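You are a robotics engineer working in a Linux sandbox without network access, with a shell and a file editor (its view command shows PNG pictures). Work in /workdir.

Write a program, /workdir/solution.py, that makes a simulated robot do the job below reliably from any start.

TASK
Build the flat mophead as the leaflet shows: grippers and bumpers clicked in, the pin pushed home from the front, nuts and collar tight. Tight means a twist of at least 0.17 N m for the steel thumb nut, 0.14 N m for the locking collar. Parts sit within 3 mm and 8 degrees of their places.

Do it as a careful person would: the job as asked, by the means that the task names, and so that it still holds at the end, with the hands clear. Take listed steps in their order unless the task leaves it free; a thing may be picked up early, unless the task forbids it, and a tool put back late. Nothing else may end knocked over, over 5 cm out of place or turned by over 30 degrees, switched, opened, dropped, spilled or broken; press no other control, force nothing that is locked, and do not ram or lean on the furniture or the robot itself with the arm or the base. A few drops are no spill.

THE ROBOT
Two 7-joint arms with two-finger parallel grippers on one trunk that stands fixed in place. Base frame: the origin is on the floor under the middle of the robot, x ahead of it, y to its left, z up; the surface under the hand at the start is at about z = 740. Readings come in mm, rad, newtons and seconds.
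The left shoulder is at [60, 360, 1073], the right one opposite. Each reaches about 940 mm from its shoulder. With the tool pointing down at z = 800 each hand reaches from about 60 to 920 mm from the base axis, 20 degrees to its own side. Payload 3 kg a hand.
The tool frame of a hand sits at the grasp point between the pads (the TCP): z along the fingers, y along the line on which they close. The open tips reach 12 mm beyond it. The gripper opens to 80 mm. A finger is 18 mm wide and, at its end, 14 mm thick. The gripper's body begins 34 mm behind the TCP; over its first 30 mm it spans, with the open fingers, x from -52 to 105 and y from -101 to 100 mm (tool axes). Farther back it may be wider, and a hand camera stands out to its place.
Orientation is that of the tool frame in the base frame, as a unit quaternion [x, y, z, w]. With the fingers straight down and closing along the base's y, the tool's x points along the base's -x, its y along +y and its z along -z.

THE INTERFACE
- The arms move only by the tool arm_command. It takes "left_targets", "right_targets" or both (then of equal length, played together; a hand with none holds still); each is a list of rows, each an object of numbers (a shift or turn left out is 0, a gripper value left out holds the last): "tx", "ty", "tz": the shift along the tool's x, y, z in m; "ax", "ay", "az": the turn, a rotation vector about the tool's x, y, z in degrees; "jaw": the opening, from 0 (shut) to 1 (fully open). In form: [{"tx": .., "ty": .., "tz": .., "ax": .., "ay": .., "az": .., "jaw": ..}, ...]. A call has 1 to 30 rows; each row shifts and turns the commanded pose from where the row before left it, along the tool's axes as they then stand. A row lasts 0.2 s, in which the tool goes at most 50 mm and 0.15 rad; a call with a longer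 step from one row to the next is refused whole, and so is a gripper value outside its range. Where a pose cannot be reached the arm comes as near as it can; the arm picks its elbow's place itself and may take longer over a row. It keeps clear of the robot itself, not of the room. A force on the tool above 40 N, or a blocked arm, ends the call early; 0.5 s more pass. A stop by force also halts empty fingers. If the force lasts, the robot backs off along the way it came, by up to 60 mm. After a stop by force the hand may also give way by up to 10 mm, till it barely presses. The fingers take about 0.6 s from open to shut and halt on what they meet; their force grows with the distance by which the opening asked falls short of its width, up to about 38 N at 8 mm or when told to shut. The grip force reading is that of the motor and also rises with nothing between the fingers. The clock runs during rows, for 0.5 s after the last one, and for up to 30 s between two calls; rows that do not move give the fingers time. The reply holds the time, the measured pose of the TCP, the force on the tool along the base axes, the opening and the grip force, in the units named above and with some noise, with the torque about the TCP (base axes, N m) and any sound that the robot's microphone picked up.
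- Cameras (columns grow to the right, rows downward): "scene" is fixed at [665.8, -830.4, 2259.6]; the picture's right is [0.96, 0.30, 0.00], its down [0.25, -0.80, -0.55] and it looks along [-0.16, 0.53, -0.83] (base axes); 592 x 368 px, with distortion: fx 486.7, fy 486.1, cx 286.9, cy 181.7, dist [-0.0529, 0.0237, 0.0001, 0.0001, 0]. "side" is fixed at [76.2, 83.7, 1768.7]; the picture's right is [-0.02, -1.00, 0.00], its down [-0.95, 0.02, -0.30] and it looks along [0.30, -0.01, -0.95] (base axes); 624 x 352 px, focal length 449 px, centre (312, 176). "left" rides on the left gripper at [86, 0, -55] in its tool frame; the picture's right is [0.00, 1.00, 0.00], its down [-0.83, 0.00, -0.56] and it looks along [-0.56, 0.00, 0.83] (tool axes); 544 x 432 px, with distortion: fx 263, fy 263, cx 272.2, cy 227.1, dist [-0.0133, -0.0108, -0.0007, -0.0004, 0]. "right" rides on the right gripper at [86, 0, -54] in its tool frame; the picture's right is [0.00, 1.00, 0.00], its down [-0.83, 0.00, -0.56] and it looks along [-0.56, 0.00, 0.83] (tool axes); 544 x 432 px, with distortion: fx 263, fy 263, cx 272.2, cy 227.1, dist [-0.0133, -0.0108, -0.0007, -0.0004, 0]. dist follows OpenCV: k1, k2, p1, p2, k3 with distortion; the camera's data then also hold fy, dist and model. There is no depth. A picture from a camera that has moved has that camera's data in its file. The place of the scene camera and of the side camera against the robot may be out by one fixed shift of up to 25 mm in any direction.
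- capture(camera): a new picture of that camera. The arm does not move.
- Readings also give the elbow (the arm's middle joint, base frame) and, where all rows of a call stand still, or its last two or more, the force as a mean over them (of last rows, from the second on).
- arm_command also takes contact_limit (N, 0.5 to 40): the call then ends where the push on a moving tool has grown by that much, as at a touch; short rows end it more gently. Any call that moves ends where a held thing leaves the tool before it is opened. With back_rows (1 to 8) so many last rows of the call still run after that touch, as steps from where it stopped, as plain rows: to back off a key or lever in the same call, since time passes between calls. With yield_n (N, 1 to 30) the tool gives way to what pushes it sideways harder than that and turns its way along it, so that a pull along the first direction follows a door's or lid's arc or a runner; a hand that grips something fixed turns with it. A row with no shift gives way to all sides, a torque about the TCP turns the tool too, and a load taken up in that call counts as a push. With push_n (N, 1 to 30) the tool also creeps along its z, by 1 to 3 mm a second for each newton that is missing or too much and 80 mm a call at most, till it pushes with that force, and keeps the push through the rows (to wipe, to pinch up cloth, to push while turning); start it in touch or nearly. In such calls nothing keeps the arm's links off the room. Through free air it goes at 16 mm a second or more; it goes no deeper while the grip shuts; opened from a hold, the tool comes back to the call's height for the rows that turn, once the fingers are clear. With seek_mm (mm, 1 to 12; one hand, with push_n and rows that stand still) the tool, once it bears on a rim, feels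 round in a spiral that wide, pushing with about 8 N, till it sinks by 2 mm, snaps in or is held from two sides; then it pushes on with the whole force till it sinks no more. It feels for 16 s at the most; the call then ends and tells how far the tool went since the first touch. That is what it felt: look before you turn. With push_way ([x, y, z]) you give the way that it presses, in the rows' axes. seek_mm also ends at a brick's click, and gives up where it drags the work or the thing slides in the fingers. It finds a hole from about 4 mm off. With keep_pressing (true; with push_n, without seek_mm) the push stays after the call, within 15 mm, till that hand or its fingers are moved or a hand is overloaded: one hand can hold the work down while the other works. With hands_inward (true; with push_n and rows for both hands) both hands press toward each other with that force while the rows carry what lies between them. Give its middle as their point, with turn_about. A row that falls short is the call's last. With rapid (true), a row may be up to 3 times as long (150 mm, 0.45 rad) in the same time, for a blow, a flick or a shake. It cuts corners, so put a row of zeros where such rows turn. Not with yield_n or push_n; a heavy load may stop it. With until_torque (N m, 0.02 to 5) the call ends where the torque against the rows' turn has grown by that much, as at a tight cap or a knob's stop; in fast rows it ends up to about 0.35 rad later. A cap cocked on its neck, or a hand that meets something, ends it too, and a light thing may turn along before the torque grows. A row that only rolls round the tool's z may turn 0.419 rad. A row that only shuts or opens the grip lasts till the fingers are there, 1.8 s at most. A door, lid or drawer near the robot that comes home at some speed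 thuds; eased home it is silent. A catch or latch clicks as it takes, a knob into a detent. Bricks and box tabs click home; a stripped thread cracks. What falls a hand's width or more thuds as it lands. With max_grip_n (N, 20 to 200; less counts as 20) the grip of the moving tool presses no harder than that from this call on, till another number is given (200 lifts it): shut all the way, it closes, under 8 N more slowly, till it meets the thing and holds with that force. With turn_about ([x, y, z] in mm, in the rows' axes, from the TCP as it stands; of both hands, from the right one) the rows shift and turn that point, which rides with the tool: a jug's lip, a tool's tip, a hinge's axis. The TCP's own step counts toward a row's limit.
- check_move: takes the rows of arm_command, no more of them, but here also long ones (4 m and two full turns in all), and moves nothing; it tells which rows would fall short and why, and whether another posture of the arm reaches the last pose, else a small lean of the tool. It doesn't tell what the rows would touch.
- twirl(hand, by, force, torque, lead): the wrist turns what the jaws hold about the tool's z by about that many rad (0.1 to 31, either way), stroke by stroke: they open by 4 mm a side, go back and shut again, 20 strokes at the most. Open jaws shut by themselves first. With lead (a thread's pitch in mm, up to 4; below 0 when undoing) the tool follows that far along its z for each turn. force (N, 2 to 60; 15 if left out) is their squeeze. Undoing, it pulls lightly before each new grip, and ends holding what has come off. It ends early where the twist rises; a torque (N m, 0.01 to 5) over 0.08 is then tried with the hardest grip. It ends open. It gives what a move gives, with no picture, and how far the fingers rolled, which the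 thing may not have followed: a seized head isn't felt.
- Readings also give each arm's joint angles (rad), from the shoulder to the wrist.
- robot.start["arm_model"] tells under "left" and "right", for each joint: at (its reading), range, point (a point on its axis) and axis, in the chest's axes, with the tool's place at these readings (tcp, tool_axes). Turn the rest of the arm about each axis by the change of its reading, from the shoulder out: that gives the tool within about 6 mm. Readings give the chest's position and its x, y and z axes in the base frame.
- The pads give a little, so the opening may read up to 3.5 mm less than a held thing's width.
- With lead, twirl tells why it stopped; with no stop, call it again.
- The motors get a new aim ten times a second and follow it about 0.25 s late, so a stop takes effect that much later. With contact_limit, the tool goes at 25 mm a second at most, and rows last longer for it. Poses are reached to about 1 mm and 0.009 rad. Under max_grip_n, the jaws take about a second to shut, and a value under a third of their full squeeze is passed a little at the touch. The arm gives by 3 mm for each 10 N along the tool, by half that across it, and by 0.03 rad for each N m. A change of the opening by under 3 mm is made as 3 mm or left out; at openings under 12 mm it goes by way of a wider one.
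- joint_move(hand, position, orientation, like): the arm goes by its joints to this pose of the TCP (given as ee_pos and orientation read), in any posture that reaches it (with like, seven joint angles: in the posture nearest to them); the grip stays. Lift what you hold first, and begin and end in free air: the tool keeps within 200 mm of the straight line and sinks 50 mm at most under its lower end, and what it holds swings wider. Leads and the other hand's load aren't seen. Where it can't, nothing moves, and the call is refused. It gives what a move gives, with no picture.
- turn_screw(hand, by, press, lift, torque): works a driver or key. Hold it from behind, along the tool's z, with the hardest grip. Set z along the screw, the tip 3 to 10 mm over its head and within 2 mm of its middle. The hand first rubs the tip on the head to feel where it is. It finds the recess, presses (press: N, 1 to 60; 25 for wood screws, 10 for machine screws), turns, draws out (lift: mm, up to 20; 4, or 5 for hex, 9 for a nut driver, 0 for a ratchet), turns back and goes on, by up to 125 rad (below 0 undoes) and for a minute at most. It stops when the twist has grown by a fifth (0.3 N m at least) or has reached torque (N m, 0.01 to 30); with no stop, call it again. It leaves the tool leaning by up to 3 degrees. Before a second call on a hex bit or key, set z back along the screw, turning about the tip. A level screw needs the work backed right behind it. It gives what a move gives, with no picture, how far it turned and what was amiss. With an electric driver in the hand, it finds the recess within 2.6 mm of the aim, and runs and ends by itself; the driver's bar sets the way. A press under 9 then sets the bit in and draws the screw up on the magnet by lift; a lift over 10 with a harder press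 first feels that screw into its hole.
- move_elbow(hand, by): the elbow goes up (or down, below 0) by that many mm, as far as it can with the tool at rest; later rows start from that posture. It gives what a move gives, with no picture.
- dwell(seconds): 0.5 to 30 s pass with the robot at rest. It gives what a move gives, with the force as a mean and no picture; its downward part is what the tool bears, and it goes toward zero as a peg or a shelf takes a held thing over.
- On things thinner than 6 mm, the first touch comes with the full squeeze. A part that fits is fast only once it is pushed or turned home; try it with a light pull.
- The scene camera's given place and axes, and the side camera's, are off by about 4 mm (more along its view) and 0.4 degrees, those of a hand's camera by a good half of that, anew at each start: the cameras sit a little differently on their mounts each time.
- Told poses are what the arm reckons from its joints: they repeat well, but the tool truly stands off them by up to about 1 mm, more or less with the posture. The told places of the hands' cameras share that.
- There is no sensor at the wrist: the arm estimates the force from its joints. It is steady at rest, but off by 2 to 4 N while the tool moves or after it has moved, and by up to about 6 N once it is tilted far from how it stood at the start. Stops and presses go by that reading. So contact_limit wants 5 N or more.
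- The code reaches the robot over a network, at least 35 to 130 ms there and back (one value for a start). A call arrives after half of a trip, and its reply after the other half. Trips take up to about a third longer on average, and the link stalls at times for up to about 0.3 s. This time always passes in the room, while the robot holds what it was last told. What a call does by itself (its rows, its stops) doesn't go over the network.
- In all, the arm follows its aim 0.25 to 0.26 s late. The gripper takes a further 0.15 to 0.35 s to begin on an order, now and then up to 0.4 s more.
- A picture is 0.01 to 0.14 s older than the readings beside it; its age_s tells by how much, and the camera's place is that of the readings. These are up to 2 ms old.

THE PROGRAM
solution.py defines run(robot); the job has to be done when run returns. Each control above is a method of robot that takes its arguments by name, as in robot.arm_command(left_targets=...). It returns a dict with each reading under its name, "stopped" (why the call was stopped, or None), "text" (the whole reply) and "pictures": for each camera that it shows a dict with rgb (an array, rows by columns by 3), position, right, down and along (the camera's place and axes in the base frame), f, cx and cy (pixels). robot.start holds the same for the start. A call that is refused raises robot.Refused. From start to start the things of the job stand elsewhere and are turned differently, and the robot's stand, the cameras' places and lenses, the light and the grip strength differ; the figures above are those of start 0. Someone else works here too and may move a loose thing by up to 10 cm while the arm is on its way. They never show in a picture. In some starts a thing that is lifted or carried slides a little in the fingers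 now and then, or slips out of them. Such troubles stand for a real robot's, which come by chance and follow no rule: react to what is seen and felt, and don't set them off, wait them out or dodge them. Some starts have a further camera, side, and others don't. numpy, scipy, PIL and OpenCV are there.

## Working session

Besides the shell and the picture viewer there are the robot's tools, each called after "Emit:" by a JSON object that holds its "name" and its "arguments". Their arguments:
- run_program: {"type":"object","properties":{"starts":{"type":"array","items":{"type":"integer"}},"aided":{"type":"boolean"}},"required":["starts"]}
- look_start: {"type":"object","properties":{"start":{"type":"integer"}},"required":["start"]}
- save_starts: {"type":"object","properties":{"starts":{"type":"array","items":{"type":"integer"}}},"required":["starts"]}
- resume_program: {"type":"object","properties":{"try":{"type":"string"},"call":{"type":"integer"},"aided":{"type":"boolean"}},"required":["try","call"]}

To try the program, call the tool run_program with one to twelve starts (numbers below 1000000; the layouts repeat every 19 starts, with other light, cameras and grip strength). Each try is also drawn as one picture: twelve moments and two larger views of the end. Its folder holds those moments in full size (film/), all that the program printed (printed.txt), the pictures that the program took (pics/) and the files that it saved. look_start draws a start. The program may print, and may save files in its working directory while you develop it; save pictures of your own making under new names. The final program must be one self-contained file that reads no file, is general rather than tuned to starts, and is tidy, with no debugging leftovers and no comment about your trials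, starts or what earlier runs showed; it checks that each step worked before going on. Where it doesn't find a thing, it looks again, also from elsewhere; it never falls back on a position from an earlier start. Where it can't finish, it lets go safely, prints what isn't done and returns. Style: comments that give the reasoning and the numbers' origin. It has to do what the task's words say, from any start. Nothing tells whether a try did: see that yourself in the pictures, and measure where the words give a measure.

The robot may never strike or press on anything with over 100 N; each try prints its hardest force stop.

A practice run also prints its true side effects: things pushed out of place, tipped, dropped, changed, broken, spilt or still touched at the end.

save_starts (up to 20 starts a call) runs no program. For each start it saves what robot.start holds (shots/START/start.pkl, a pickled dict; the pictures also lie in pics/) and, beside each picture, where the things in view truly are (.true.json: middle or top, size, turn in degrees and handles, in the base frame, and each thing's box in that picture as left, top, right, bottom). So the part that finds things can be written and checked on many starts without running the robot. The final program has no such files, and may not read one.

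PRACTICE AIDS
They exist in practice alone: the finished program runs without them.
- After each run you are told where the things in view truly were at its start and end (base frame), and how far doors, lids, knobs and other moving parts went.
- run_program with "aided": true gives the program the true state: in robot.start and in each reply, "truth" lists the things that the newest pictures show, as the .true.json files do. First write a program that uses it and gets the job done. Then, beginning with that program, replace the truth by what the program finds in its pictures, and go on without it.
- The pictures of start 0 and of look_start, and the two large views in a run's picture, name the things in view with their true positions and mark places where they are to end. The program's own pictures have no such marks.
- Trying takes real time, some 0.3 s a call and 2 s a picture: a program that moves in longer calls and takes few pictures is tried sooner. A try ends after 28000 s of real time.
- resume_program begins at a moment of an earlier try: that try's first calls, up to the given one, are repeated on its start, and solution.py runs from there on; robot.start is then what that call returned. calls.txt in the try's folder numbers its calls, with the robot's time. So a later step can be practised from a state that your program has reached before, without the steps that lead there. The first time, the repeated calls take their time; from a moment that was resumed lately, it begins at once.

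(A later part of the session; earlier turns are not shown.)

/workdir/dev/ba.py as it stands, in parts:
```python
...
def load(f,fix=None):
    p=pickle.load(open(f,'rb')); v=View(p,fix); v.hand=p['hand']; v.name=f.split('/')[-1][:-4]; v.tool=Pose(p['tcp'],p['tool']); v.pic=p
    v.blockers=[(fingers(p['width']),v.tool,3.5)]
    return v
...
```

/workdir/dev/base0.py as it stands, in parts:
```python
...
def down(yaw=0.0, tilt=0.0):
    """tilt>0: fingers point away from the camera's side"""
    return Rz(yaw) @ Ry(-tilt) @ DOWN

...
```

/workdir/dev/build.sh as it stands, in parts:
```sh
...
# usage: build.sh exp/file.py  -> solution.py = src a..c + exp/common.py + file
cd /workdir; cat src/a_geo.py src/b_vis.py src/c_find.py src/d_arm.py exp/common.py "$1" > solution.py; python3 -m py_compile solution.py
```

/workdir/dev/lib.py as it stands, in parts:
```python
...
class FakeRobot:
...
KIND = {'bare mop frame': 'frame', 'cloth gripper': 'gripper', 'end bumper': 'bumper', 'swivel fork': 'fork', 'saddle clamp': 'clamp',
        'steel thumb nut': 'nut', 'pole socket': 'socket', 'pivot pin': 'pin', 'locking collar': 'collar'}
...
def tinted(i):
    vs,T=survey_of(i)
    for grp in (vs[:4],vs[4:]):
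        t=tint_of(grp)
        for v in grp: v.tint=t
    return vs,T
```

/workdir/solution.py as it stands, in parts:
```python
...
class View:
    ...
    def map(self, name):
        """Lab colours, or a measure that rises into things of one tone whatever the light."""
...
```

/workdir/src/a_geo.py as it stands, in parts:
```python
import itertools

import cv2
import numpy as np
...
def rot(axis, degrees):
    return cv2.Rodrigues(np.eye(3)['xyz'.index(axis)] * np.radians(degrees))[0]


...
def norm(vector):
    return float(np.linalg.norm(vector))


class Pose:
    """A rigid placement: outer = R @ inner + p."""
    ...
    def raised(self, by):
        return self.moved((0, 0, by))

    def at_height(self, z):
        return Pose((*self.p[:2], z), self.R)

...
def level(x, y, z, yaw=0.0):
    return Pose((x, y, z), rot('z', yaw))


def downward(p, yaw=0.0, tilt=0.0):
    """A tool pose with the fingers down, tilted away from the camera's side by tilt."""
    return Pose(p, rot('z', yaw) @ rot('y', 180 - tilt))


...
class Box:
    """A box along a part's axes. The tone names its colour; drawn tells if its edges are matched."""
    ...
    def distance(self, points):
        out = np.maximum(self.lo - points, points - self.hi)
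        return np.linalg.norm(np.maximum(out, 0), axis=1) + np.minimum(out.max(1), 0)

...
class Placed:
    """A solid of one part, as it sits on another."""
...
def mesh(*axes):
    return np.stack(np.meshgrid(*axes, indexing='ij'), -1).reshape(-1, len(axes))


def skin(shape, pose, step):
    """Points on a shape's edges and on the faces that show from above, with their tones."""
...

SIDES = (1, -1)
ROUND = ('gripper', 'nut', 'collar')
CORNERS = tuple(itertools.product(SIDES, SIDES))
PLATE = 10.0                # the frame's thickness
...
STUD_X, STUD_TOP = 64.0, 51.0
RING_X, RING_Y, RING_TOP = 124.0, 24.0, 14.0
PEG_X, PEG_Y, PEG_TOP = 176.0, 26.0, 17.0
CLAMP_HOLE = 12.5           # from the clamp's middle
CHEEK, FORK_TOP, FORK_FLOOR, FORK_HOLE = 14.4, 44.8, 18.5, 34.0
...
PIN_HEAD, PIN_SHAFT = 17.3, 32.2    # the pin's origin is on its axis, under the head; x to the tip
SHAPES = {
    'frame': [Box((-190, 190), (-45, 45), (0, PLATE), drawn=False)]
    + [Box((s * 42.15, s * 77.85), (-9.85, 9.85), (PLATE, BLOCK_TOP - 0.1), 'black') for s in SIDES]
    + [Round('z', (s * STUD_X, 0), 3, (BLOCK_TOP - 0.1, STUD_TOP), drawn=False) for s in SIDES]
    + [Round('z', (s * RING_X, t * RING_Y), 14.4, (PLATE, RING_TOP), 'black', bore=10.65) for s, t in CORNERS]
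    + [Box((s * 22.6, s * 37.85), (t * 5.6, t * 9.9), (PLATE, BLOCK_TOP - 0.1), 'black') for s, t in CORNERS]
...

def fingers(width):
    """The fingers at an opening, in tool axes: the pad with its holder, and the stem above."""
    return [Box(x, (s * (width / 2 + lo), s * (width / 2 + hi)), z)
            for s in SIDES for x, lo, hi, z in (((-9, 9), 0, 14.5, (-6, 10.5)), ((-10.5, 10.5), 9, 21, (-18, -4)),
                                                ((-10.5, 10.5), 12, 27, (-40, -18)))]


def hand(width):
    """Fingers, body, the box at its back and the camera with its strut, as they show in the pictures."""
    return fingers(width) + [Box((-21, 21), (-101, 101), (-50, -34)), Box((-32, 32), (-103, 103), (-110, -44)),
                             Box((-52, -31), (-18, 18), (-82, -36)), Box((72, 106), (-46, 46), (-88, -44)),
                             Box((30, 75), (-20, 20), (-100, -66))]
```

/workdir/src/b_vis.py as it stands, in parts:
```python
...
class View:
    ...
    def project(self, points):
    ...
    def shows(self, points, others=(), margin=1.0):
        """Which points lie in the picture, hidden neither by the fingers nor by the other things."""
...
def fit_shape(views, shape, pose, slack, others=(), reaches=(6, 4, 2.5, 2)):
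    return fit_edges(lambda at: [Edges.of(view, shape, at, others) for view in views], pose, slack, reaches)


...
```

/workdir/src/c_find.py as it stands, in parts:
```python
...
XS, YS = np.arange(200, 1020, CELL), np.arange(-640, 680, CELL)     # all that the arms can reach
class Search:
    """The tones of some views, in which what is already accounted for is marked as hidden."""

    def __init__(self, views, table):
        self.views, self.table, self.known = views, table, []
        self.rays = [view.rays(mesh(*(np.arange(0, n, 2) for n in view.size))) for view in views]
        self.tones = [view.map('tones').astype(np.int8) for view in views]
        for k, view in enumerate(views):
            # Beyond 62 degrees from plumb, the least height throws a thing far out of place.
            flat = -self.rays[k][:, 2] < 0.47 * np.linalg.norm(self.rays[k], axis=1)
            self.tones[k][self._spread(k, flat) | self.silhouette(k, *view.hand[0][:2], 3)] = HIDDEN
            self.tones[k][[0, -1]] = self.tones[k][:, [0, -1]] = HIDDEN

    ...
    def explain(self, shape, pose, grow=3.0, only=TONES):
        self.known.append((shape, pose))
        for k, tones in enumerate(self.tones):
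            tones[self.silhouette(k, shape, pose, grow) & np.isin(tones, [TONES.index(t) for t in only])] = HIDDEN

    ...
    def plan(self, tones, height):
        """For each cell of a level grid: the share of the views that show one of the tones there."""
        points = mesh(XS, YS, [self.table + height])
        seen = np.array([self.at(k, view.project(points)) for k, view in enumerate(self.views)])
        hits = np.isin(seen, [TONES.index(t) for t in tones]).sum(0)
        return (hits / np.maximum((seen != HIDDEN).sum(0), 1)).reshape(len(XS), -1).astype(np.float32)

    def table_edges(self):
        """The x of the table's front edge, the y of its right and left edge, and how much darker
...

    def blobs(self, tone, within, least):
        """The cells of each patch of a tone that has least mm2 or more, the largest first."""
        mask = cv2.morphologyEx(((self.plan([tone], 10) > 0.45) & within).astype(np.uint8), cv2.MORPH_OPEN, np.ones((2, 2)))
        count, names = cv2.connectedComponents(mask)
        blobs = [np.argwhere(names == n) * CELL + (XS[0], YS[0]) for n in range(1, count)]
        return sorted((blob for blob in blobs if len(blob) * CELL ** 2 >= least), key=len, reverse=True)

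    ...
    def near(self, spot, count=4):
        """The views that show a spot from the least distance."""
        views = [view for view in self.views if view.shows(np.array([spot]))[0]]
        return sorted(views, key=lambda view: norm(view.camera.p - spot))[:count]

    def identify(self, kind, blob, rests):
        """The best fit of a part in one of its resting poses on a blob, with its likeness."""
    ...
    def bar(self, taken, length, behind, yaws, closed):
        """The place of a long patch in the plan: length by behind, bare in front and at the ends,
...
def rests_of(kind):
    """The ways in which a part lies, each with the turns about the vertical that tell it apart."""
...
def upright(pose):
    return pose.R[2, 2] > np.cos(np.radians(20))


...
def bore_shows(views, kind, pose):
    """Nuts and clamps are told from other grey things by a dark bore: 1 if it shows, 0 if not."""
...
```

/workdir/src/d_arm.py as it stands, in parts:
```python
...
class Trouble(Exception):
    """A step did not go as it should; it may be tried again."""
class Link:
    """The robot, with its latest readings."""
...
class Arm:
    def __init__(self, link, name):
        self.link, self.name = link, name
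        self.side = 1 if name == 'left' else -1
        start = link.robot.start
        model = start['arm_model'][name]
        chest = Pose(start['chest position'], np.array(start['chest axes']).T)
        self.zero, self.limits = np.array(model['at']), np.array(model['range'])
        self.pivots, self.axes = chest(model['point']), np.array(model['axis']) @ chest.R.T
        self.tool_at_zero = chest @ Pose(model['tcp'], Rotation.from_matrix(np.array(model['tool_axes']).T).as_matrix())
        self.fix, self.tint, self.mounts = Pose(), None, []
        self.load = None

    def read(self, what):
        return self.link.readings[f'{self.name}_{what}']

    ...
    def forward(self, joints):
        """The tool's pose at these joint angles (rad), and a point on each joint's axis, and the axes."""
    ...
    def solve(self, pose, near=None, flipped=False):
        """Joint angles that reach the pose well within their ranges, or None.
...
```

View /workdir/pics/m1.png

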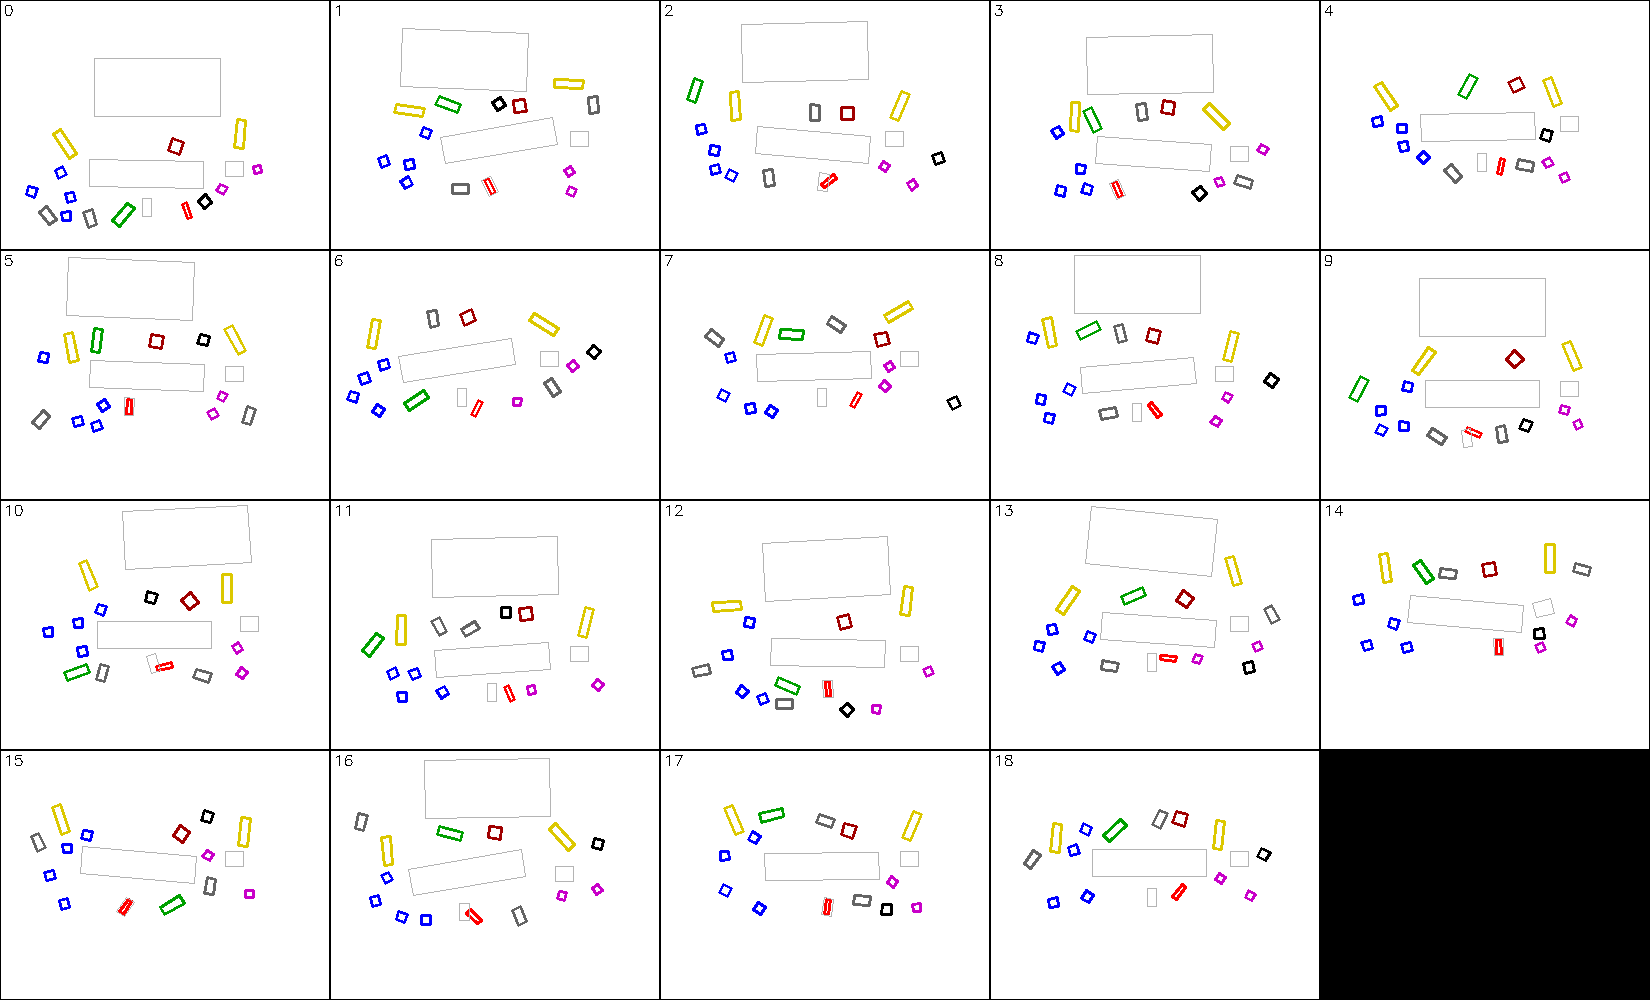

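```bash
cd /workdir; python3 - <<'EOF'
import re
s=open('src/a_geo.py').read()
s=s.replace("import itertools\n","import itertools\nfrom collections import namedtuple\n",1)
s=s.replace("""SIDES = (1, -1)
ROUND""","""TABLE = 740.0               # as the task gives it; every descent is guarded by force
SIDES = (1, -1)
ROUND""")
s=s.replace('''def fingers(width):''','''# width: as the jaws read it. height: of the TCP over the part's base; it keeps the tips 3 mm off what
# lies below. yaws: of the hand on the part. entry: how deep the part goes in. push: in N; a click
# takes up to 22. seats: its places in the frame's axes. The order is the leaflet's.
Part = namedtuple('Part', 'name width height yaws entry push seats')
PARTS = {
    'gripper': Part('cloth gripper', 27.5, 18, (0,), 4, 28, [level(s * RING_X, t * RING_Y, PLATE) for s, t in CORNERS]),
    'bumper': Part('bumper', 27.4, 15, (90,), 7, 30, [level(s * PEG_X, 0, PLATE) for s in SIDES]),
    'fork': Part('fork', 28.7, 39, (0,), 14, 8, [level(0, 0, PLATE)]),
    'clamp': Part('clamp', 28.5, 15, (0, 180), 33.5, 8,
                  [level(s * (STUD_X - CLAMP_HOLE), 0, 17.5, 90 - 90 * s) for s in SIDES]),
    'nut': Part('thumb nut', 23.8, 15.5, (0,), 6.6, 6, [level(s * STUD_X, 0, 34.5) for s in SIDES]),
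    'socket': Part('socket', 31.7, 72, range(0, 180, 30), 26.5, 8, [level(0, 0, PLATE + FORK_FLOOR)]),
    'pin': Part('pin', 13.5, 6.7, (180,), PIN_SHAFT, 20, [level(0, -CHEEK, PLATE + FORK_HOLE, 90)]),
    'collar': Part('collar', 38.9, 19, (0,), 9.5, 6, [level(0, 0, 106)]),
}

# length: how far the part is screwed down. height: of the TCP over its final base, such that the pads
# have it all the way. tight: the task's least twist in N m. torque: the twist that is given, with margin.
Thread = namedtuple('Thread', 'pitch length height tight torque')
THREADS = {'nut': Thread(1.5, 9.9, 17, 0.17, 0.24), 'collar': Thread(3.0, 8.5, 20, 0.14, 0.25)}


def fingers(width):''')
open('src/a_geo.py','w').write(s)

s=open('src/c_find.py').read()
s=s.replace("""    def __init__(self, views, table):
        self.views, self.table, self.known = views, table, []""","""    def __init__(self, views):
        self.views, self.known = views, []""").replace("self.table_edges","SELF_EDGES").replace("self.table","TABLE")
open('src/c_find.py','w').write(s)
EOF
cat > src/e_bench.py <<'EOF'


# ---------------------------------------------------------------------------------------------
# What is known of the bench
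# ---------------------------------------------------------------------------------------------

class Thing:
    """Something on the table. The hands keep pad mm off its cloud of surface points."""

    def __init__(self, kind, pose, shape=None, pad=4.0):
        self.kind, self.shape, self.pad = kind, shape or SHAPES[kind], pad
        self.move(pose)

    def move(self, pose):
        self.pose = pose
        self.cloud, self.tones = skin(self.shape, pose, 10 if self.kind == 'leaflet' else 5)

    @property
    def tipped(self):
        return self.kind != 'pin' and not upright(self.pose)


def clutter(blob):
    """A patch that is no part. The tallest such thing, the socket's stand, is 22 mm high."""
    middle, size, yaw = cv2.minAreaRect(blob.astype(np.float32))
    return Thing('clutter', level(*middle, TABLE, yaw), [Box(*[(-s / 2, s / 2) for s in size], (0, 22))])


# The tones in the order of search, the parts that have them, and the least patch (mm2) that can be one.
TONED = (('black', ['socket'], 150), ('green', ['fork'], 400), ('yellow', ['bumper'], 400), ('blue', ['gripper'], 200),
         ('red', ['collar', 'pin'], 80), ('grey', ['clamp', 'nut'], 100))
# The share of edges, the likeness and the bore that a part must show. Colour alone tells the coloured
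# ones; the grey ones have to be told from the socket's stand and the pin's rest.
PROOF = {'clamp': (0.65, 0.6, 0.5), 'nut': (0.6, 0.2, 0.6), 'pin': (0.52, 0.25, 0), 'other': (0.5, 0.55, 0)}


class Bench:
    def __init__(self):
        self.frame = None
        self.built = []         # (kind, seat) of each part that is on the frame
        self.loose = []
        self.fixed = []         # the leaflet, and clutter
        self.top = None         # the table's front edge, and its right and left edge
        self.walls = {}

    @property
    def things(self):
        return [self.frame] * bool(self.frame) + self.loose + self.fixed

    def assembly(self, without=None):
        """The frame with its parts. Only what is clicked in sits exactly enough to place the frame by."""
        return SHAPES['frame'] + [Placed(solid, seat, kind in ('gripper', 'bumper'))
                                  for kind, seat in self.built if seat is not without for solid in SHAPES[kind]]

    def open_seats(self, kind):
        return [seat for seat in PARTS[kind].seats if (kind, seat) not in self.built]

    def set_built(self, built):
        self.built = built
        self.frame = Thing('frame', self.frame.pose, self.assembly(), 0)

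    def survey(self, views, leniency=0.0):
        """Finds everything anew, from views that cover the table."""
        search = Search(views)
        if self.top is None:
            front, edges, darker = search.table_edges()
            self.top = front, edges[-1], edges[1]
            # Beyond a free edge the floor shows, darker by 0.8 or more; else a wall stands 30 mm off it.
            self.walls = {side: side * edges[side] + 25 for side in SIDES if darker[side] < 0.55}
        front, right, left = self.top
        within = (XS > front + 5)[:, None] & (YS > right + 5) & (YS < left - 8)

        edge = search.bar(search.plan(TONES[1:], 8) * within, 380, 90, np.arange(-180, 0, 2), True)[1]
        rough = edge @ level(0, 45, 0)
        fit = fit_shape(search.near(rough.p) or views, self.assembly(), rough, (4, 4, 0, 0, 0, 1.5), (), (8, 5, 3, 2, 2))
        if fit.share < 0.5:
            raise Trouble('the frame is not in sight')
        self.frame = Thing('frame', level(*fit.pose.p[:2], TABLE, fit.pose.yaw), self.assembly(), 0)
        search.explain(self.frame.shape, self.frame.pose)

        foot = search.bar(search.plan(TONES[1:], 0) * within, 420, 16, np.arange(-120, -60, 1.5), False)[1]
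        self.loose, self.fixed = [], [Thing('leaflet', foot, pad=8)]
        search.explain(SHAPES['leaflet'], foot, 5)
        within &= (XS < foot.p[0] + 150)[:, None]

        for tone, kinds, least in TONED:
            # A second round takes apart what lay in one patch.
            for _ in range(2):
                self.find_parts(search, search.blobs([tone], within, least), kinds, leniency)
        self.fixed += [clutter(blob) for blob in search.blobs(TONES[1:-1], within, 100)]

    def missing(self, kind):
        return len(self.open_seats(kind)) - sum(thing.kind == kind for thing in self.loose)

    def find_parts(self, search, blobs, kinds, leniency):
        found = []
        for k, blob in enumerate(blobs):
            for kind in filter(self.missing, kinds):
                fit, likeness = search.identify(kind, blob, rests_of(kind))
                shown = np.array([fit.share, likeness, bore_shows(search.near(fit.pose.p) or search.views, kind, fit.pose)])
                if (shown >= np.array(PROOF.get(kind, PROOF['other'])) - leniency).all():
                    found.append((shown.sum(), k, kind, fit.pose))
        taken = set()
        for _, k, kind, pose in sorted(found, key=lambda entry: -entry[0]):
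            if k not in taken and self.missing(kind):
                taken.add(k)
                self.loose.append(Thing(kind, pose))
                search.explain(SHAPES[kind], pose)

    def hiding(self, but=None):
        """What may stand in a line of sight."""
        return [(thing.shape, thing.pose) for thing in [self.frame] + self.loose if thing is not but]

    def check_unmoved(self, view):
        """Someone else works here: each coloured part in plain view must be where it was."""
        for thing in self.loose:
            points = thing.cloud[thing.tones != 'hole']
            seen = view.shows(points, self.hiding(thing))
            if thing.kind in ('nut', 'clamp', 'pin') or seen.mean() < 0.7 or norm((points[0] - view.camera.p)[:2]) > 260:
                continue
            column, row = view.project(points[seen]).round().astype(int).T
            if (view.map('tones')[row, column] == TONES.index(thing.shape[0].tone)).mean() < 0.3:
                raise Trouble(f'a {PARTS[thing.kind].name} is no longer where it was')

    def rooms(self, tool, boxes, skip=(), enough=30.0):
        """How far boxes in a tool's axes stay from each wall and each thing near by."""
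        corners = tool(np.vstack([box.corners for box in boxes]))
        rooms = [wall - (side * corners[:, 1]).max() for side, wall in self.walls.items()]
        lo, hi, back = corners.min(0) - enough, corners.max(0) + enough, tool.inv
        for thing in self.things:
            points = thing.cloud[((thing.cloud > lo) & (thing.cloud < hi)).all(1)]
            if len(points) and thing not in skip:
                points = back(points)
                rooms.append(min(box.distance(points).min() for box in boxes) - thing.pad)
        return np.array(rooms + [enough])

    def arm_room(self, arm, joints):
        """How far wrist and forearm stay from the walls and from what is tall. They are taken as
        balls; the forearm's flat side stands out by 130 mm along the wrist's axis."""
        tool, pivots, axes = arm.forward(joints)
        wrist, elbow = pivots[5], pivots[3]
        balls = np.array([tool((0, 0, -135)), tool((0, 0, -200)), wrist, (wrist + elbow) / 2, elbow,
                          wrist + 70 * axes[5], wrist - 70 * axes[5]])
        radii = np.array([60, 60, 65, 75, 80, 60, 60])
        rooms = [wall - (side * balls[:, 1] + radii).max() for side, wall in self.walls.items()]
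        tall = np.vstack([np.zeros(3)] + [thing.cloud[thing.cloud[:, 2] > TABLE + 60] for thing in self.things])
        return min(rooms + [(np.linalg.norm(tall[:, None] - balls, axis=2) - radii).min()])

    def free_spots(self, near, room, skip=()):
        """Places on the table with so much room round them, the nearest first."""
        front, right, left = self.top
        behind = self.fixed[0].pose.p[0] if self.fixed else 700
        spots = mesh(np.arange(front + 60, behind - 40, 25), np.arange(right + 60, left - 60, 25))
        taken = np.vstack([thing.cloud[::2, :2] for thing in self.things if thing not in skip])
        spots = [spot for spot in spots if np.linalg.norm(taken - spot, axis=1).min() > room]
        return sorted(spots, key=lambda spot: norm(spot - near[:2]))
EOF
python3 - <<'EOF'
s=open('/workdir/src/c_find.py').read()
s=s.replace('''    def blobs(self, tone, within, least):
        """The cells of each patch of a tone that has least mm2 or more, the largest first."""
        mask = cv2.morphologyEx(((self.plan([tone], 10)''','''    def blobs(self, tones, within, least):
        """The cells of each patch of the tones that has least mm2 or more, the largest first."""
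        mask = cv2.morphologyEx(((self.plan(tones, 10)''')
open('/workdir/src/c_find.py','w').write(s)
EOF
cat > dev/w1.py <<'EOF'
exec(open('/workdir/dev/lib.py').read())
import time
for i in eval(sys.argv[1]):
    vs,T=tinted(i); t0=time.time(); B=Bench(); B.survey(vs)
    miss={k:B.missing(k) for k in PARTS if B.missing(k)}
    err=[]
    for th in B.loose:
        mid=th.pose({'pin':(7.5,0,0),'socket':(0,0,47.7)}.get(th.kind,(0,0,0)))
        err.append(min([norm(mid[:2]-t['centre'][:2]) for t in T if KIND.get(t['name'])==th.kind]+[99]))
    print(i,round(time.time()-t0,1),'top',B.top,B.walls,'miss',miss,'err',round(max(err),1),'maxy',round(max(th.pose.p[1] for th in B.loose)),'clutter',[(int(t.pose.p[0]),int(t.pose.p[1]),*(2*t.shape[0].hi[:2]).astype(int).tolist()) for t in B.fixed[1:]],flush=True)
    pickle.dump(dict(frame=(B.frame.pose.p,B.frame.pose.R),loose=[(t.kind,t.pose.p,t.pose.R) for t in B.loose],leaf=(B.fixed[0].pose.p,B.fixed[0].pose.R),clutter=[(t.pose.p,t.pose.R,t.shape[0].hi) for t in B.fixed[1:]],top=B.top,walls=B.walls),open(f'/tmp/bench{i}.pkl','wb'))
EOF
export OMP_NUM_THREADS=1 OPENBLAS_NUM_THREADS=1; python3 dev/w1.py "range(0,10)" > /tmp/a.txt 2>&1 & python3 dev/w1.py "range(10,19)" > /tmp/b.txt 2>&1; wait; cat /tmp/a.txt /tmp/b.txt | sed 's/np.float64//g'
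```

```text
0 7.8 top ((255.0), (-445.0), (562.5)) {1: (587.5)} miss {} err 1.6 maxy 444 clutter [(472, -225, 60, 50), (344, 63, 32, 54)]
1 9.9 top ((357.5), (-495.0), (515.0)) {1: (540.0)} miss {} err 2.5 maxy 369 clutter [(572, -277, 60, 50), (412, 32, 57, 17), (428, 9, 39, 10), (683, -80, 17, 19), (880, 322, 5, 25), (400, -6, 7, 10)]
2 9.0 top ((355.0), (-447.5), (562.5)) {1: (587.5)} miss {} err 2.4 maxy 434 clutter [(570, -227, 60, 50), (426, 6, 41, 59)]
3 10.2 top ((305.0), (-495.0), (510.0)) {1: (535.0)} miss {} err 2.9 maxy 324 clutter [(848, -321, 35, 233), (521, -278, 62, 52), (409, 116, 58, 10), (412, 141, 31, 11)]
4 9.7 top ((402.5), (-492.5), (515.0)) {1: (540.0)} miss {} err 2.3 maxy 360 clutter [(619, -276, 49, 62), (491, 15, 35, 57)]
5 11.4 top ((402.5), (-442.5), (560.0)) {1: (585.0)} miss {} err 2.7 maxy 411 clutter [(618, -225, 60, 52), (510, 110, 54, 9), (518, 131, 7, 32)]
6 11.2 top ((452.5), (-395.0), (610.0)) {1: (635.0)} miss {} err 2.3 maxy 472 clutter [(670, -177, 60, 50), (543, 111, 32, 57)]
7 10.9 top ((452.5), (-495.0), (512.5)) {1: (537.5)} miss {} err 2.2 maxy 368 clutter [(668, -278, 62, 52), (541, 11, 37, 57)]
8 10.8 top ((405.0), (-442.5), (562.5)) {1: (587.5)} miss {} err 2.0 maxy 408 clutter [(620, -223, 57, 50), (493, 63, 32, 57)]
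9 10.4 top ((355.0), (-497.5), (512.5)) {1: (537.5)} miss {} err 3.9 maxy 421 clutter [(569, -278, 62, 49), (858, 338, 217, 10), (406, 65, 40, 57), (673, -100, 20, 17)]
10 9.1 top ((402.5), (-492.5), (512.5)) {1: (537.5)} miss {} err 3.3 maxy 390 clutter [(618, -276, 62, 52), (488, 43, 58, 33), (700, -78, 17, 15)]
11 9.4 top ((302.5), (-492.5), (510.0)) {1: (535.0)} miss {} err 3.5 maxy 405 clutter [(518, -276, 62, 52), (391, 12, 35, 57), (655, -100, 20, 20), (861, 318, 67, 2), (858, 248, 17, 2), (858, 271, 17, 2)]
12 9.2 top ((305.0), (-492.5), (510.0)) {1: (535.0)} miss {} err 2.1 maxy 410 clutter [(521, -276, 62, 52), (405, -18, 12, 55), (405, 6, 7, 55)]
13 9.2 top ((402.5), (-492.5), (510.0)) {1: (535.0)} miss {} err 2.0 maxy 385 clutter [(618, -276, 62, 52), (491, 12, 35, 57), (702, -96, 17, 15)]
14 11.5 top ((452.5), (-442.5), (560.0)) {1: (585.0)} miss {} err 3.2 maxy 420 clutter [(673, -192, 51, 64), (546, -55, 10, 57), (544, -31, 49, 7)]
15 12.5 top ((452.5), (-447.5), (560.0)) {1: (585.0)} miss {} err 4.4 maxy 421 clutter [(670, -228, 57, 50), (508, 120, 13, 51), (520, 141, 9, 51)]
16 11.1 top ((405.0), (-447.5), (560.0)) {1: (585.0)} miss {} err 3.6 maxy 445 clutter [(618, -227, 60, 52), (496, 100, 40, 57)]
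17 11.7 top ((450.0), (-495.0), (515.0)) {1: (540.0)} miss {} err 2.7 maxy 335 clutter [(666, -276, 62, 52), (513, -18, 13, 46), (513, 6, 10, 49)]
18 10.9 top ((452.5), (-500.0), (510.0)) {1: (535.0)} miss {} err 4.8 maxy 407 clutter [(667, -281, 62, 50), (541, 10, 35, 52)]
```

```bash
cd /workdir; python3 - <<'EOF'
s=open('src/e_bench.py').read()
s=s.replace("""        self.fixed += [clutter(blob) for blob in search.blobs(TONES[1:-1], within, 100)]
""","""        # What is left over is clutter, but for the shade inside the collar.
        collars = [thing.pose.p[:2] for thing in self.loose if thing.kind == 'collar']
        self.fixed += [clutter(blob) for blob in search.blobs(TONES[1:-1], within, 100)
                       if all(norm(blob.mean(0) - middle) > 15 for middle in collars)]
""")
open('src/e_bench.py','w').write(s)
EOF
cat > src/f_plan.py <<'EOF'


# ---------------------------------------------------------------------------------------------
# Planning: which hand takes a part, how, and by which way it gets there
# ---------------------------------------------------------------------------------------------

Plan = namedtuple('Plan', 'cost arm grasp seat place')   # the tool at the part; the seat; the part's pose in it
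PIN_TILT = -40      # with the camera up, hand and camera clear the socket while the pin goes in
PIN_REST = Pose((0, 0, 7.0), rot('y', 6))
PIN_HOLD = PIN_REST.inv @ downward((-16.5, 0, 16), 180, PIN_TILT)    # the tips stay behind the head's underside


def parked(arm):
    return downward((440, 370 * arm.side, 1035), 0, -20)


def grips_of(kind, tilt):
    """Tool poses in a part's axes. A tilted hand turns about the middle of its hold, 6 mm past the
    TCP, and rises by as much as the corner of its tips would sink."""
    part, angle = PARTS[kind], np.radians(abs(tilt))
    height = part.height - 6 + 9 * np.sin(angle) - 6.4 * (1 - np.cos(angle))
    return [downward((0, 0, height), yaw, tilt) @ Pose((0, 0, -6)) for yaw in part.yaws]


def copies(kind, pose):
    """The poses in which a part looks just the same."""
    step = 15 if kind in ROUND else 360 if kind in ('clamp', 'pin') else 180
    return [pose @ level(0, 0, 0, yaw) for yaw in range(0, 360, step)]


def pin_grasp(pose):
    """From straight above, on the middle of the head."""
    return downward(pose((-8, 0, 0)) + (0, 0, PARTS['pin'].height), pose.yaw + 180)


def cheapest(options):
    best = min(options, key=lambda option: option[0], default=(np.inf,))
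    return best if np.isfinite(best[0]) else None


class Planner:
    def __init__(self, bench, arms):
        self.bench, self.arms = bench, arms

    def cost(self, arm, tool, width, skip=(), lifts=(0, 50, 115), flipped=False):
        """How awkward it is to come down to this pose of the tool: inf if it can't be done."""
        boxes = hand(width)
        if arm.side * tool.p[1] < -210 or min(tool(box.corners)[:, 2].min() for box in boxes[6:]) < TABLE + 8:
            return np.inf
        rooms = np.minimum.reduce([self.bench.rooms(tool.raised(lift), boxes, skip) for lift in (0, 25, 50)])
        if rooms.min() < -2:
            return np.inf
        joints, leeway = None, np.inf
        for lift in lifts:
            joints = arm.solve(tool.raised(lift), joints, flipped)
            if joints is None or self.bench.arm_room(arm, joints) < 5:
                return np.inf
            leeway = min(leeway, arm.leeway(joints))
        # Tight places count most, then joints near their ends, a twisted wrist and a reach across.
        return ((np.maximum(12 - rooms, 0) ** 2).sum() / 8 + 40 * max(0.3 - leeway, 0)
                + abs(joints[6] - arm.limits[6].mean()) / 2 + max(-arm.side * tool.p[1], 0) / 50)

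    def transfer(self, thing, goals, arms=None):
        """The best way for one hand to take an upright part to one of the goals, each a name and a pose."""
        kind, opening, plans = thing.kind, PARTS[thing.kind].width + 12, []
        for tilt in (0, -12, 12, -22, 22):
            if plans and min(plan.cost for plan in plans) < abs(tilt) + 2:
                break
            for arm, grip in itertools.product(arms or self.arms, grips_of(kind, tilt)):
                pick = cheapest((self.cost(arm, pose @ grip, opening, [thing]), pose @ grip) for pose in copies(kind, thing.pose))
                put = pick and cheapest((self.cost(arm, pose @ grip, opening - 2, [thing], (0, 60, 90)), name, pose)
                                        for name, goal in goals for pose in copies(kind, goal))
                if put:
                    plans.append(Plan(pick[0] + put[0] + abs(tilt), arm, pick[1], *put[1:]))
        return cheapest(plans)

    def mounting(self, thing):
        return self.transfer(thing, [(seat, self.bench.frame.pose @ seat) for seat in self.bench.open_seats(thing.kind)])

    def relay(self, thing):
        """A way to a free spot near the frame, for a part that no hand can mount from where it lies."""
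        for spot in self.bench.free_spots(self.bench.frame.pose.p, 55, [thing])[:40:4]:
            pose = level(*spot, TABLE)
            plan = self.transfer(thing, [(None, pose)])
            if plan and norm(spot - thing.pose.p[:2]) > 30:
                return plan
        return None

    def pinning(self, thing):
        """The hand for the pin, and where it lays the pin down to take it again at a slant."""
        under = [other for other in self.bench.fixed[1:] if norm((other.pose.p - thing.pose.p)[:2]) < 45]
        seat, grasp, plans = PARTS['pin'].seats[0], pin_grasp(thing.pose), []
        for arm in self.arms:
            ends = [self.bench.frame.pose @ seat @ Pose((-gap, 0, 0)) @ PIN_HOLD for gap in (5, 60)]
            cost = self.cost(arm, grasp, 24, [thing] + under) + self.cost(arm, ends[1], 14, [thing], (0, 50), True)
            if np.isfinite(cost) and arm.solve(ends[0], flipped=True) is not None:
                places = (level(*spot, TABLE, yaw) @ PIN_REST
                          for spot in self.bench.free_spots(thing.pose.p, 48, [thing])[:60] for yaw in (180, 135, 225, 90, 270))
                costs = ((cost + self.cost(arm, pin_grasp(place), 24, [thing]) + self.cost(arm, place @ PIN_HOLD, 24, [thing]), place)
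                         for place in places)
                best = cheapest(itertools.islice((option for option in costs if np.isfinite(option[0])), 12))
                plans += [Plan(best[0], arm, grasp, seat, best[1])] if best else []
        return cheapest(plans)

    def screwing(self, kind, tcp):
        """The hand, the yaw at which its strokes begin, and their length."""
        yaws, options = np.arange(-180, 180, 20), []
        for arm in self.arms:
            # The part in the jaws is the frame's own, so the frame is left out.
            costs = np.array([self.cost(arm, downward(tcp, yaw), PARTS[kind].width + 12, [self.bench.frame], (0, 50)) for yaw in yaws])
            for first, steps in itertools.product(range(len(yaws)), (8, 6, 4, 2)):
                options.append((costs[first - np.arange(steps + 1)].max() + 3 * (8 - steps), arm, yaws[first], 20 * steps))
        return cheapest(options)

    def clear_way(self, arm, first, last):
        """If hand, load and wrist stay clear while the joints go evenly from one posture to the other."""
        boxes = hand(arm.width)
        if arm.load:
            points = (arm.inhand @ arm.load.pose.inv)(arm.load.cloud)
            boxes.append(Box(*zip(points.min(0), points.max(0))))
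        corners, rooms = np.vstack([box.corners for box in boxes]), []
        for share in np.linspace(0, 1, int(np.abs(last - first).max() / 0.04) + 3):
            joints = first + share * (last - first)
            tool = arm.forward(joints)[0]
            rooms.append(min(self.bench.rooms(tool, boxes).min(), self.bench.arm_room(arm, joints) + 10,
                             tool(corners)[:, 2].min() - TABLE - 10))
        # The ends may lie nearer to a wall or to the leaflet than the way between them should.
        return min(rooms) > max(8, min(20, rooms[0] - 3, rooms[-1] - 3))

    def route(self, arm, goal, flipped=False):
        """The lowest clear way: the pose to rise to, and the pose and posture to go to, over the goal.
        What slips from a low hand does not fall far."""
        for height in TABLE + np.array([0, 90, 130, 170, 230, 290]):
            start, end = (pose.at_height(max(pose.p[2], height)) for pose in (arm.pose, goal))
            first, last = arm.solve(start, arm.joints), arm.solve(end, flipped=flipped)
            if first is None and start.p[2] - arm.pose.p[2] < 1:
                first = arm.joints
            if first is not None and last is not None and self.clear_way(arm, first, last):
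                return start, end, last
        return None
EOF
python3 - <<'EOF'
s=open('/workdir/src/e_bench.py').read()
a=s.index("    def rooms(self"); b=s.index("    def arm_room")
s=s[:a]+'''    def rooms(self, tool, boxes, skip=(), enough=30.0):
        """How far boxes in a tool's axes stay from each wall and each thing, up to enough."""
        corners = tool(np.vstack([box.corners for box in boxes]))
        rooms = [wall - (side * corners[:, 1]).max() for side, wall in self.walls.items()]
        lo, hi, back = corners.min(0) - enough, corners.max(0) + enough, tool.inv
        for thing in self.things:
            points = back(thing.cloud[((thing.cloud > lo) & (thing.cloud < hi)).all(1)])
            near = len(points) and thing not in skip
            rooms.append(min(box.distance(points).min() for box in boxes) - thing.pad if near else enough)
        return np.array(rooms + [enough])

'''+s[b:]
open('/workdir/src/e_bench.py','w').write(s)
s=open('/workdir/src/d_arm.py').read()
s=s.replace("        self.load = None\n","        self.load = self.inhand = None      # the thing in the jaws, and its pose in the tool's axes\n")
open('/workdir/src/d_arm.py','w').write(s)
EOF
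cat >> dev/lib.py <<'EOF'
def bench_of(i):
    d=pickle.load(open(f'/tmp/bench{i}.pkl','rb')); B=Bench(); B.top,B.walls=d['top'],d['walls']
    B.frame=Thing('frame',Pose(*d['frame']),B.assembly(),0); B.loose=[Thing(k,Pose(p,R)) for k,p,R in d['loose']]
    B.fixed=[Thing('leaflet',Pose(*d['leaf']),pad=8)]+[Thing('clutter',Pose(p,R),[Box((-h[0],h[0]),(-h[1],h[1]),(0,22))]) for p,R,h in d['clutter'] if all(norm((p-t.pose.p)[:2])>15 for t in B.loose if t.kind=='collar')]
    return B
EOF
cat > dev/w2.py <<'EOF'
exec(open('/workdir/dev/lib.py').read())
import time
def tilt_of(P): return round(np.degrees(np.arcsin(-P.R[2,0])))
for i in eval(sys.argv[1]):
    B=bench_of(i); link=Link(FakeRobot(i)); arms=[Arm(link,n) for n in('left','right')]; P=Planner(B,arms); t0=time.time(); out=[]
    for kind,part in PARTS.items():
        for _ in part.seats:
            things=[t for t in B.loose if t.kind==kind]
            if things[0].tipped: out.append('TIPPED'); B.loose.remove(things[0]); B.set_built(B.built+[(kind,part.seats[0])]); continue
            plans=[(P.pinning(t) if kind=='pin' else P.mounting(t),t) for t in things]
            plans=[(p,t) for p,t in plans if p]
            if not plans: out.append(f'{kind}:NONE'); B.loose.remove(things[0]); B.set_built(B.built+[(kind,B.open_seats(kind)[0])]); continue
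            p,t=min(plans,key=lambda e:e[0].cost)
            out.append(f'{kind[:2]}{p.arm.name[0].upper()}{p.cost:.0f}'+(f'/t{tilt_of(p.grasp)}' if tilt_of(p.grasp) else ''))
            B.loose.remove(t); B.set_built(B.built+[(kind,p.seat)])
            if kind in THREADS:
                s=P.screwing(kind,(B.frame.pose@p.seat).raised(THREADS[kind].height).p)
                out.append(f'[{s[1].name[0].upper()}{s[0]:.0f} {s[2]}-{s[3]}]' if s else '[NONE]')
    print(i,round(time.time()-t0),' '.join(out),flush=True)
EOF
export OMP_NUM_THREADS=1 OPENBLAS_NUM_THREADS=1; python3 dev/w2.py "range(0,10)" > /tmp/a.txt 2>&1 & python3 dev/w2.py "range(10,19)" > /tmp/b.txt 2>&1; wait; cat /tmp/a.txt /tmp/b.txt | sed 's/np.float64//g'
```

```text
0 18 grL7 grL14 grL18 grL38/t-22 buL8 buR8 foR4 clL32/t-22 clL34/t-22 nuR5 [R1 160-160] nuR20/t12 [L1 0-160] soL3 piR4 coL1 [L1 0-160]
1 9 grL5 grL5 grL8 grL13 buR8 buL23 fork:NONE clR3 clL25/t-12 nuR6 [R11 140-160] nuR13 [L1 0-160] soR1 piR2 coR1 [R1 160-160]
2 8 grL5 grL5 grL8 grL10 buL8 buR8 foL0 clL2 clL2 nuR5 [R1 160-160] nuR13 [L1 0-160] soR1 piL9 coR1 [L1 0-160]
3 12 grL5 grL5 grL13 grL17 buR8 bumper:NONE foL1 clL3 clR7 nuR5 [R1 160-160] nuR15 [L1 0-160] soR3 piL1 coR1 [L1 0-160]
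4 9 grL5 grL5 grL8 grL8 buL8 buR47/t-22 foL0 clL2 clR17/t-12 nuR5 [R1 160-160] nuR9 [L1 0-160] soR1 piR3 coR1 [L1 0-160]
5 10 grL5 grL5 grL7 grL7 buR20/t12 buL26 foL1 clL1 clR2 nuR5 [R1 160-160] nuR8 [L1 20-160] soR1 piL18 coL1 [L1 0-160]
6 8 grL5 grL5 grL5 grL6 buR8 buL8 foL0 clL2 clL5 nuR6 [L1 0-160] nuR23/t12 [L1 20-160] soR3 piL18 coL15/t12 [L1 20-160]
7 10 grL5 grL5 grL7 grL7 buL25 bumper:NONE foL0 clL2 clamp:NONE nuR5 [R1 160-160] nuR7 [L1 20-160] soR1 piR6 coR1 [L1 0-160]
8 8 grL5 grL5 grL7 grL7 buR8 buL10 foL35/t22 clL1 clL2 nuR5 [R1 160-160] nuR7 [L1 20-160] soR1 piL18 coL1 [L1 0-160]
9 8 grL5 grL6 grL10 grL13 buL8 buR8 foL22/t-22 clL3 clamp:NONE nuR5 [L2 -40-160] nuR8 [L1 0-160] soR1 piL1 coR1 [L1 0-160]
10 8 grL5 grL5 grL7 grL7 buR8 buL8 foL13 clR1 clL13 nuR5 [R1 160-160] nuR7 [L1 0-160] soL0 pin:NONE coR1 [L1 0-160]
11 14 grL6 grL8 grR9 grL19 buR8 buL10 foL0 clL3 clR8 nuR5 [R1 160-160] nuR13 [L1 0-160] soR1 piR20 coR1 [L1 0-160]
12 12 grL5 grL6 grR9 grL16 buL8 buR20/t12 foL1 clL2 clR20/t-12 nuR6 [R1 160-160] nuL9 [L1 0-160] soL2 piL3 coR1 [R1 160-160]
13 7 grL5 grL5 grL8 grL8 buL8 buR23/t12 foL0 clR1 clL1 nuR5 [R1 160-160] nuR11 [L1 0-160] soR0 pin:NONE coR1 [R1 160-160]
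14 13 grL5 grL5 grL7 grL7 buR17 buL19 foL1 clR1 clamp:NONE nuR5 [R1 160-160] nuR41/t12 [L1 20-160] TIPPED piL2 coR15/t12 [L1 0-160]
15 8 grL5 grL5 grL6 grL6 buL8 buR11 foL1 clL2 clR3 nuR5 [L1 0-160] nuR10 [L1 20-160] soR4 piL2 coR2 [L1 20-160]
16 7 grL5 grL5 grL6 grL6 buL8 buR12 fork:NONE clL1 clR3 nuR6 [L1 0-160] nuR8 [L1 20-160] soR2 piL1 coR8 [L1 0-160]
17 8 grL5 grL5 grL8 grL8 buR8 buL11 foL18/t12 clL3 clamp:NONE nuR5 [R1 160-160] nuR7 [L1 0-160] soR0 piR6 coR1 [L1 0-160]
18 8 grL5 grL5 grL8 grL9 buL8 buR8 foL0 clL13/t12 clL33/t-22 nuR5 [R1 160-160] nuR7 [L1 0-160] soR1 piR24 coR12 [L1 0-160]
```

```bash
cd /workdir; cat > dev/w3.py <<'EOF'
exec(open('/workdir/dev/lib.py').read())
for i,kind in eval(sys.argv[1]):
    B=bench_of(i); link=Link(FakeRobot(i)); arms=[Arm(link,n) for n in('left','right')]; P=Planner(B,arms)
    order=list(PARTS)
    B.loose=[t for t in B.loose if order.index(t.kind)>=order.index(kind)]
    B.set_built([(k,s) for k in order[:order.index(kind)] for s in PARTS[k].seats])
    for t in [t for t in B.loose if t.kind==kind]:
        if (P.pinning(t) if kind=='pin' else P.mounting(t)): continue
        print('==',i,kind,t.pose,'frame',B.frame.pose,'leaf',B.fixed[0].pose)
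        names=['wall']*len(B.walls)+[x.kind for x in B.things]+['-']
        tools=[(0,pin_grasp(t.pose))] if kind=='pin' else [(tilt,c@g) for tilt in (0,-22,22) for g in grips_of(kind,tilt) for c in copies(kind,t.pose)]
        for tilt,tool in tools:
            r=np.minimum.reduce([B.rooms(tool.raised(l),hand(PARTS[kind].width+12),[t]) for l in (0,25,50)])
            s=f'  tilt {tilt} yaw {tool.yaw:.0f} '+' '.join(f'{n}:{x:.0f}' for n,x in zip(names,r) if x<3)
            for a in arms:
                qs=[a.solve(tool.raised(l)) for l in (0,50,115)]
                s+=f' | {a.name[0]} '+','.join('x' if q is None else f'{B.arm_room(a,q):.0f}' for q in qs)
            print(s)
EOF
python3 dev/w3.py "[(1,'fork'),(3,'bumper'),(7,'bumper'),(7,'clamp'),(9,'clamp'),(10,'pin'),(13,'pin'),(14,'clamp'),(16,'fork'),(17,'clamp')]"
```

```text
== 1 fork (686.3, 156.5, 738.2; yaw 69.6, lean 0.0) frame (565.1, -13.7, 740.0; yaw -79.9, lean 0.0) leaf (742.5, 107.5, 740.0; yaw -93.0, lean 0.0)
  tilt 0 yaw 70 leaflet:-11 | l 71,94,123 | r x,x,x
  tilt 0 yaw -110 leaflet:-11 | l 71,94,123 | r x,x,x
  tilt -22 yaw 70 leaflet:-18 | l 53,76,105 | r x,x,x
  tilt -22 yaw -110 leaflet:-4 | l 70,103,133 | r x,x,x
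  tilt 22 yaw 70 leaflet:-4 | l x,103,133 | r 58,100,134
  tilt 22 yaw -110 leaflet:-18 | l 53,76,105 | r x,x,x
== 3 bumper (643.3, 265.5, 739.7; yaw 87.7, lean 0.0) frame (518.6, 3.1, 740.0; yaw -94.0, lean 0.0) leaf (722.5, 10.0, 740.0; yaw -88.5, lean 0.0)
  tilt 0 yaw 178 fork:-9 leaflet:-7 | l 81,102,126 | r x,x,x
  tilt 0 yaw -2 fork:-9 | l 81,102,126 | r x,x,x
  tilt -22 yaw 178 fork:-7 | l x,94,104 | r x,x,x
  tilt -22 yaw -2 fork:-3 | l 33,54,81 | r x,x,x
  tilt 22 yaw 178 fork:-3 leaflet:-14 | l 33,54,81 | r x,x,x
  tilt 22 yaw -2 fork:-7 | l x,94,104 | r x,x,x
== 7 bumper (827.2, -247.2, 737.9; yaw 30.7, lean 0.0) frame (643.5, 37.8, 740.0; yaw -87.7, lean 0.0) leaf (865.0, 32.5, 740.0; yaw -91.5, lean 0.0)
  tilt 0 yaw 121 leaflet:-15 | l x,x,x | r 58,77,103
  tilt 0 yaw -59 leaflet:-15 | l x,x,x | r 58,77,103
  tilt -22 yaw 121 leaflet:-19 | l x,x,x | r 59,81,110
  tilt -22 yaw -59 leaflet:-1 | l x,x,x | r x,x,x
  tilt 22 yaw 121 leaflet:-1 | l x,x,x | r x,x,x
  tilt 22 yaw -59 collar:-6 leaflet:-19 | l x,x,x | r 59,81,110
== 9 clamp (418.9, -56.1, 736.2; yaw 9.9, lean 0.0) frame (551.1, 10.7, 740.0; yaw -90.0, lean 0.0) leaf (747.5, 5.0, 740.0; yaw -90.0, lean 0.0)
  tilt 0 yaw 10 socket:-29 | l 30,66,123 | r 30,66,123
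  tilt 0 yaw -170 socket:-29 | l 30,66,123 | r 30,66,123
  tilt -22 yaw 10 socket:-29 | l 32,64,119 | r 32,64,119
  tilt -22 yaw -170 socket:-10 | l 47,75,127 | r 46,75,127
  tilt 22 yaw 10 socket:-10 | l x,75,127 | r x,75,127
  tilt 22 yaw -170 frame:-6 socket:-29 | l 32,64,119 | r 32,64,119
== 10 pin (474.9, 9.6, 748.6; yaw -82.6, lean 18.2) frame (583.2, 37.0, 740.0; yaw -90.0, lean 0.0) leaf (815.0, -80.0, 740.0; yaw -87.0, lean 0.0)
  tilt 0 yaw 97 frame:-8 clutter:-6 | l x,x,x | r 42,66,114
== 13 pin (503.6, -51.3, 748.2; yaw 86.8, lean 1.7) frame (598.5, -12.6, 740.0; yaw -93.8, lean 0.0) leaf (802.5, 22.5, 740.0; yaw -96.0, lean 0.0)
  tilt 0 yaw -93 frame:-2 | l 36,60,109 | r x,x,x
== 14 clamp (787.6, 122.2, 741.8; yaw 83.8, lean 0.0) frame (652.8, 62.0, 740.0; yaw -95.5, lean 0.0) leaf (862.5, 30.0, 740.0; yaw -88.5, lean 0.0)
  tilt 0 yaw 84 leaflet:-8 | l 74,96,126 | r x,x,x
  tilt 0 yaw -96 leaflet:-8 | l 74,96,126 | r x,x,x
  tilt -22 yaw 84 leaflet:-10 | l 64,87,116 | r x,x,x
  tilt -22 yaw -96 leaflet:-7 | l 77,99,129 | r x,x,x
  tilt 22 yaw 84 collar:-5 leaflet:-7 | l x,99,129 | r x,x,x
  tilt 22 yaw -96 leaflet:-10 | l 64,87,116 | r x,x,x
== 16 fork (755.2, 148.8, 740.1; yaw 76.6, lean 0.0) frame (623.9, 91.3, 740.0; yaw -80.3, lean 0.0) leaf (812.5, 22.5, 740.0; yaw -90.0, lean 0.0)
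  tilt 0 yaw 77 leaflet:-10 | l 70,93,122 | r x,x,x
  tilt 0 yaw -103 leaflet:-10 | l 70,93,122 | r x,x,x
  tilt -22 yaw 77 leaflet:-15 | l 56,79,108 | r x,x,x
  tilt -22 yaw -103 leaflet:-7 | l 78,101,130 | r x,x,x
  tilt 22 yaw 77 leaflet:-7 | l 78,101,130 | r x,x,x
  tilt 22 yaw -103 leaflet:-15 | l 56,79,108 | r x,x,x
```

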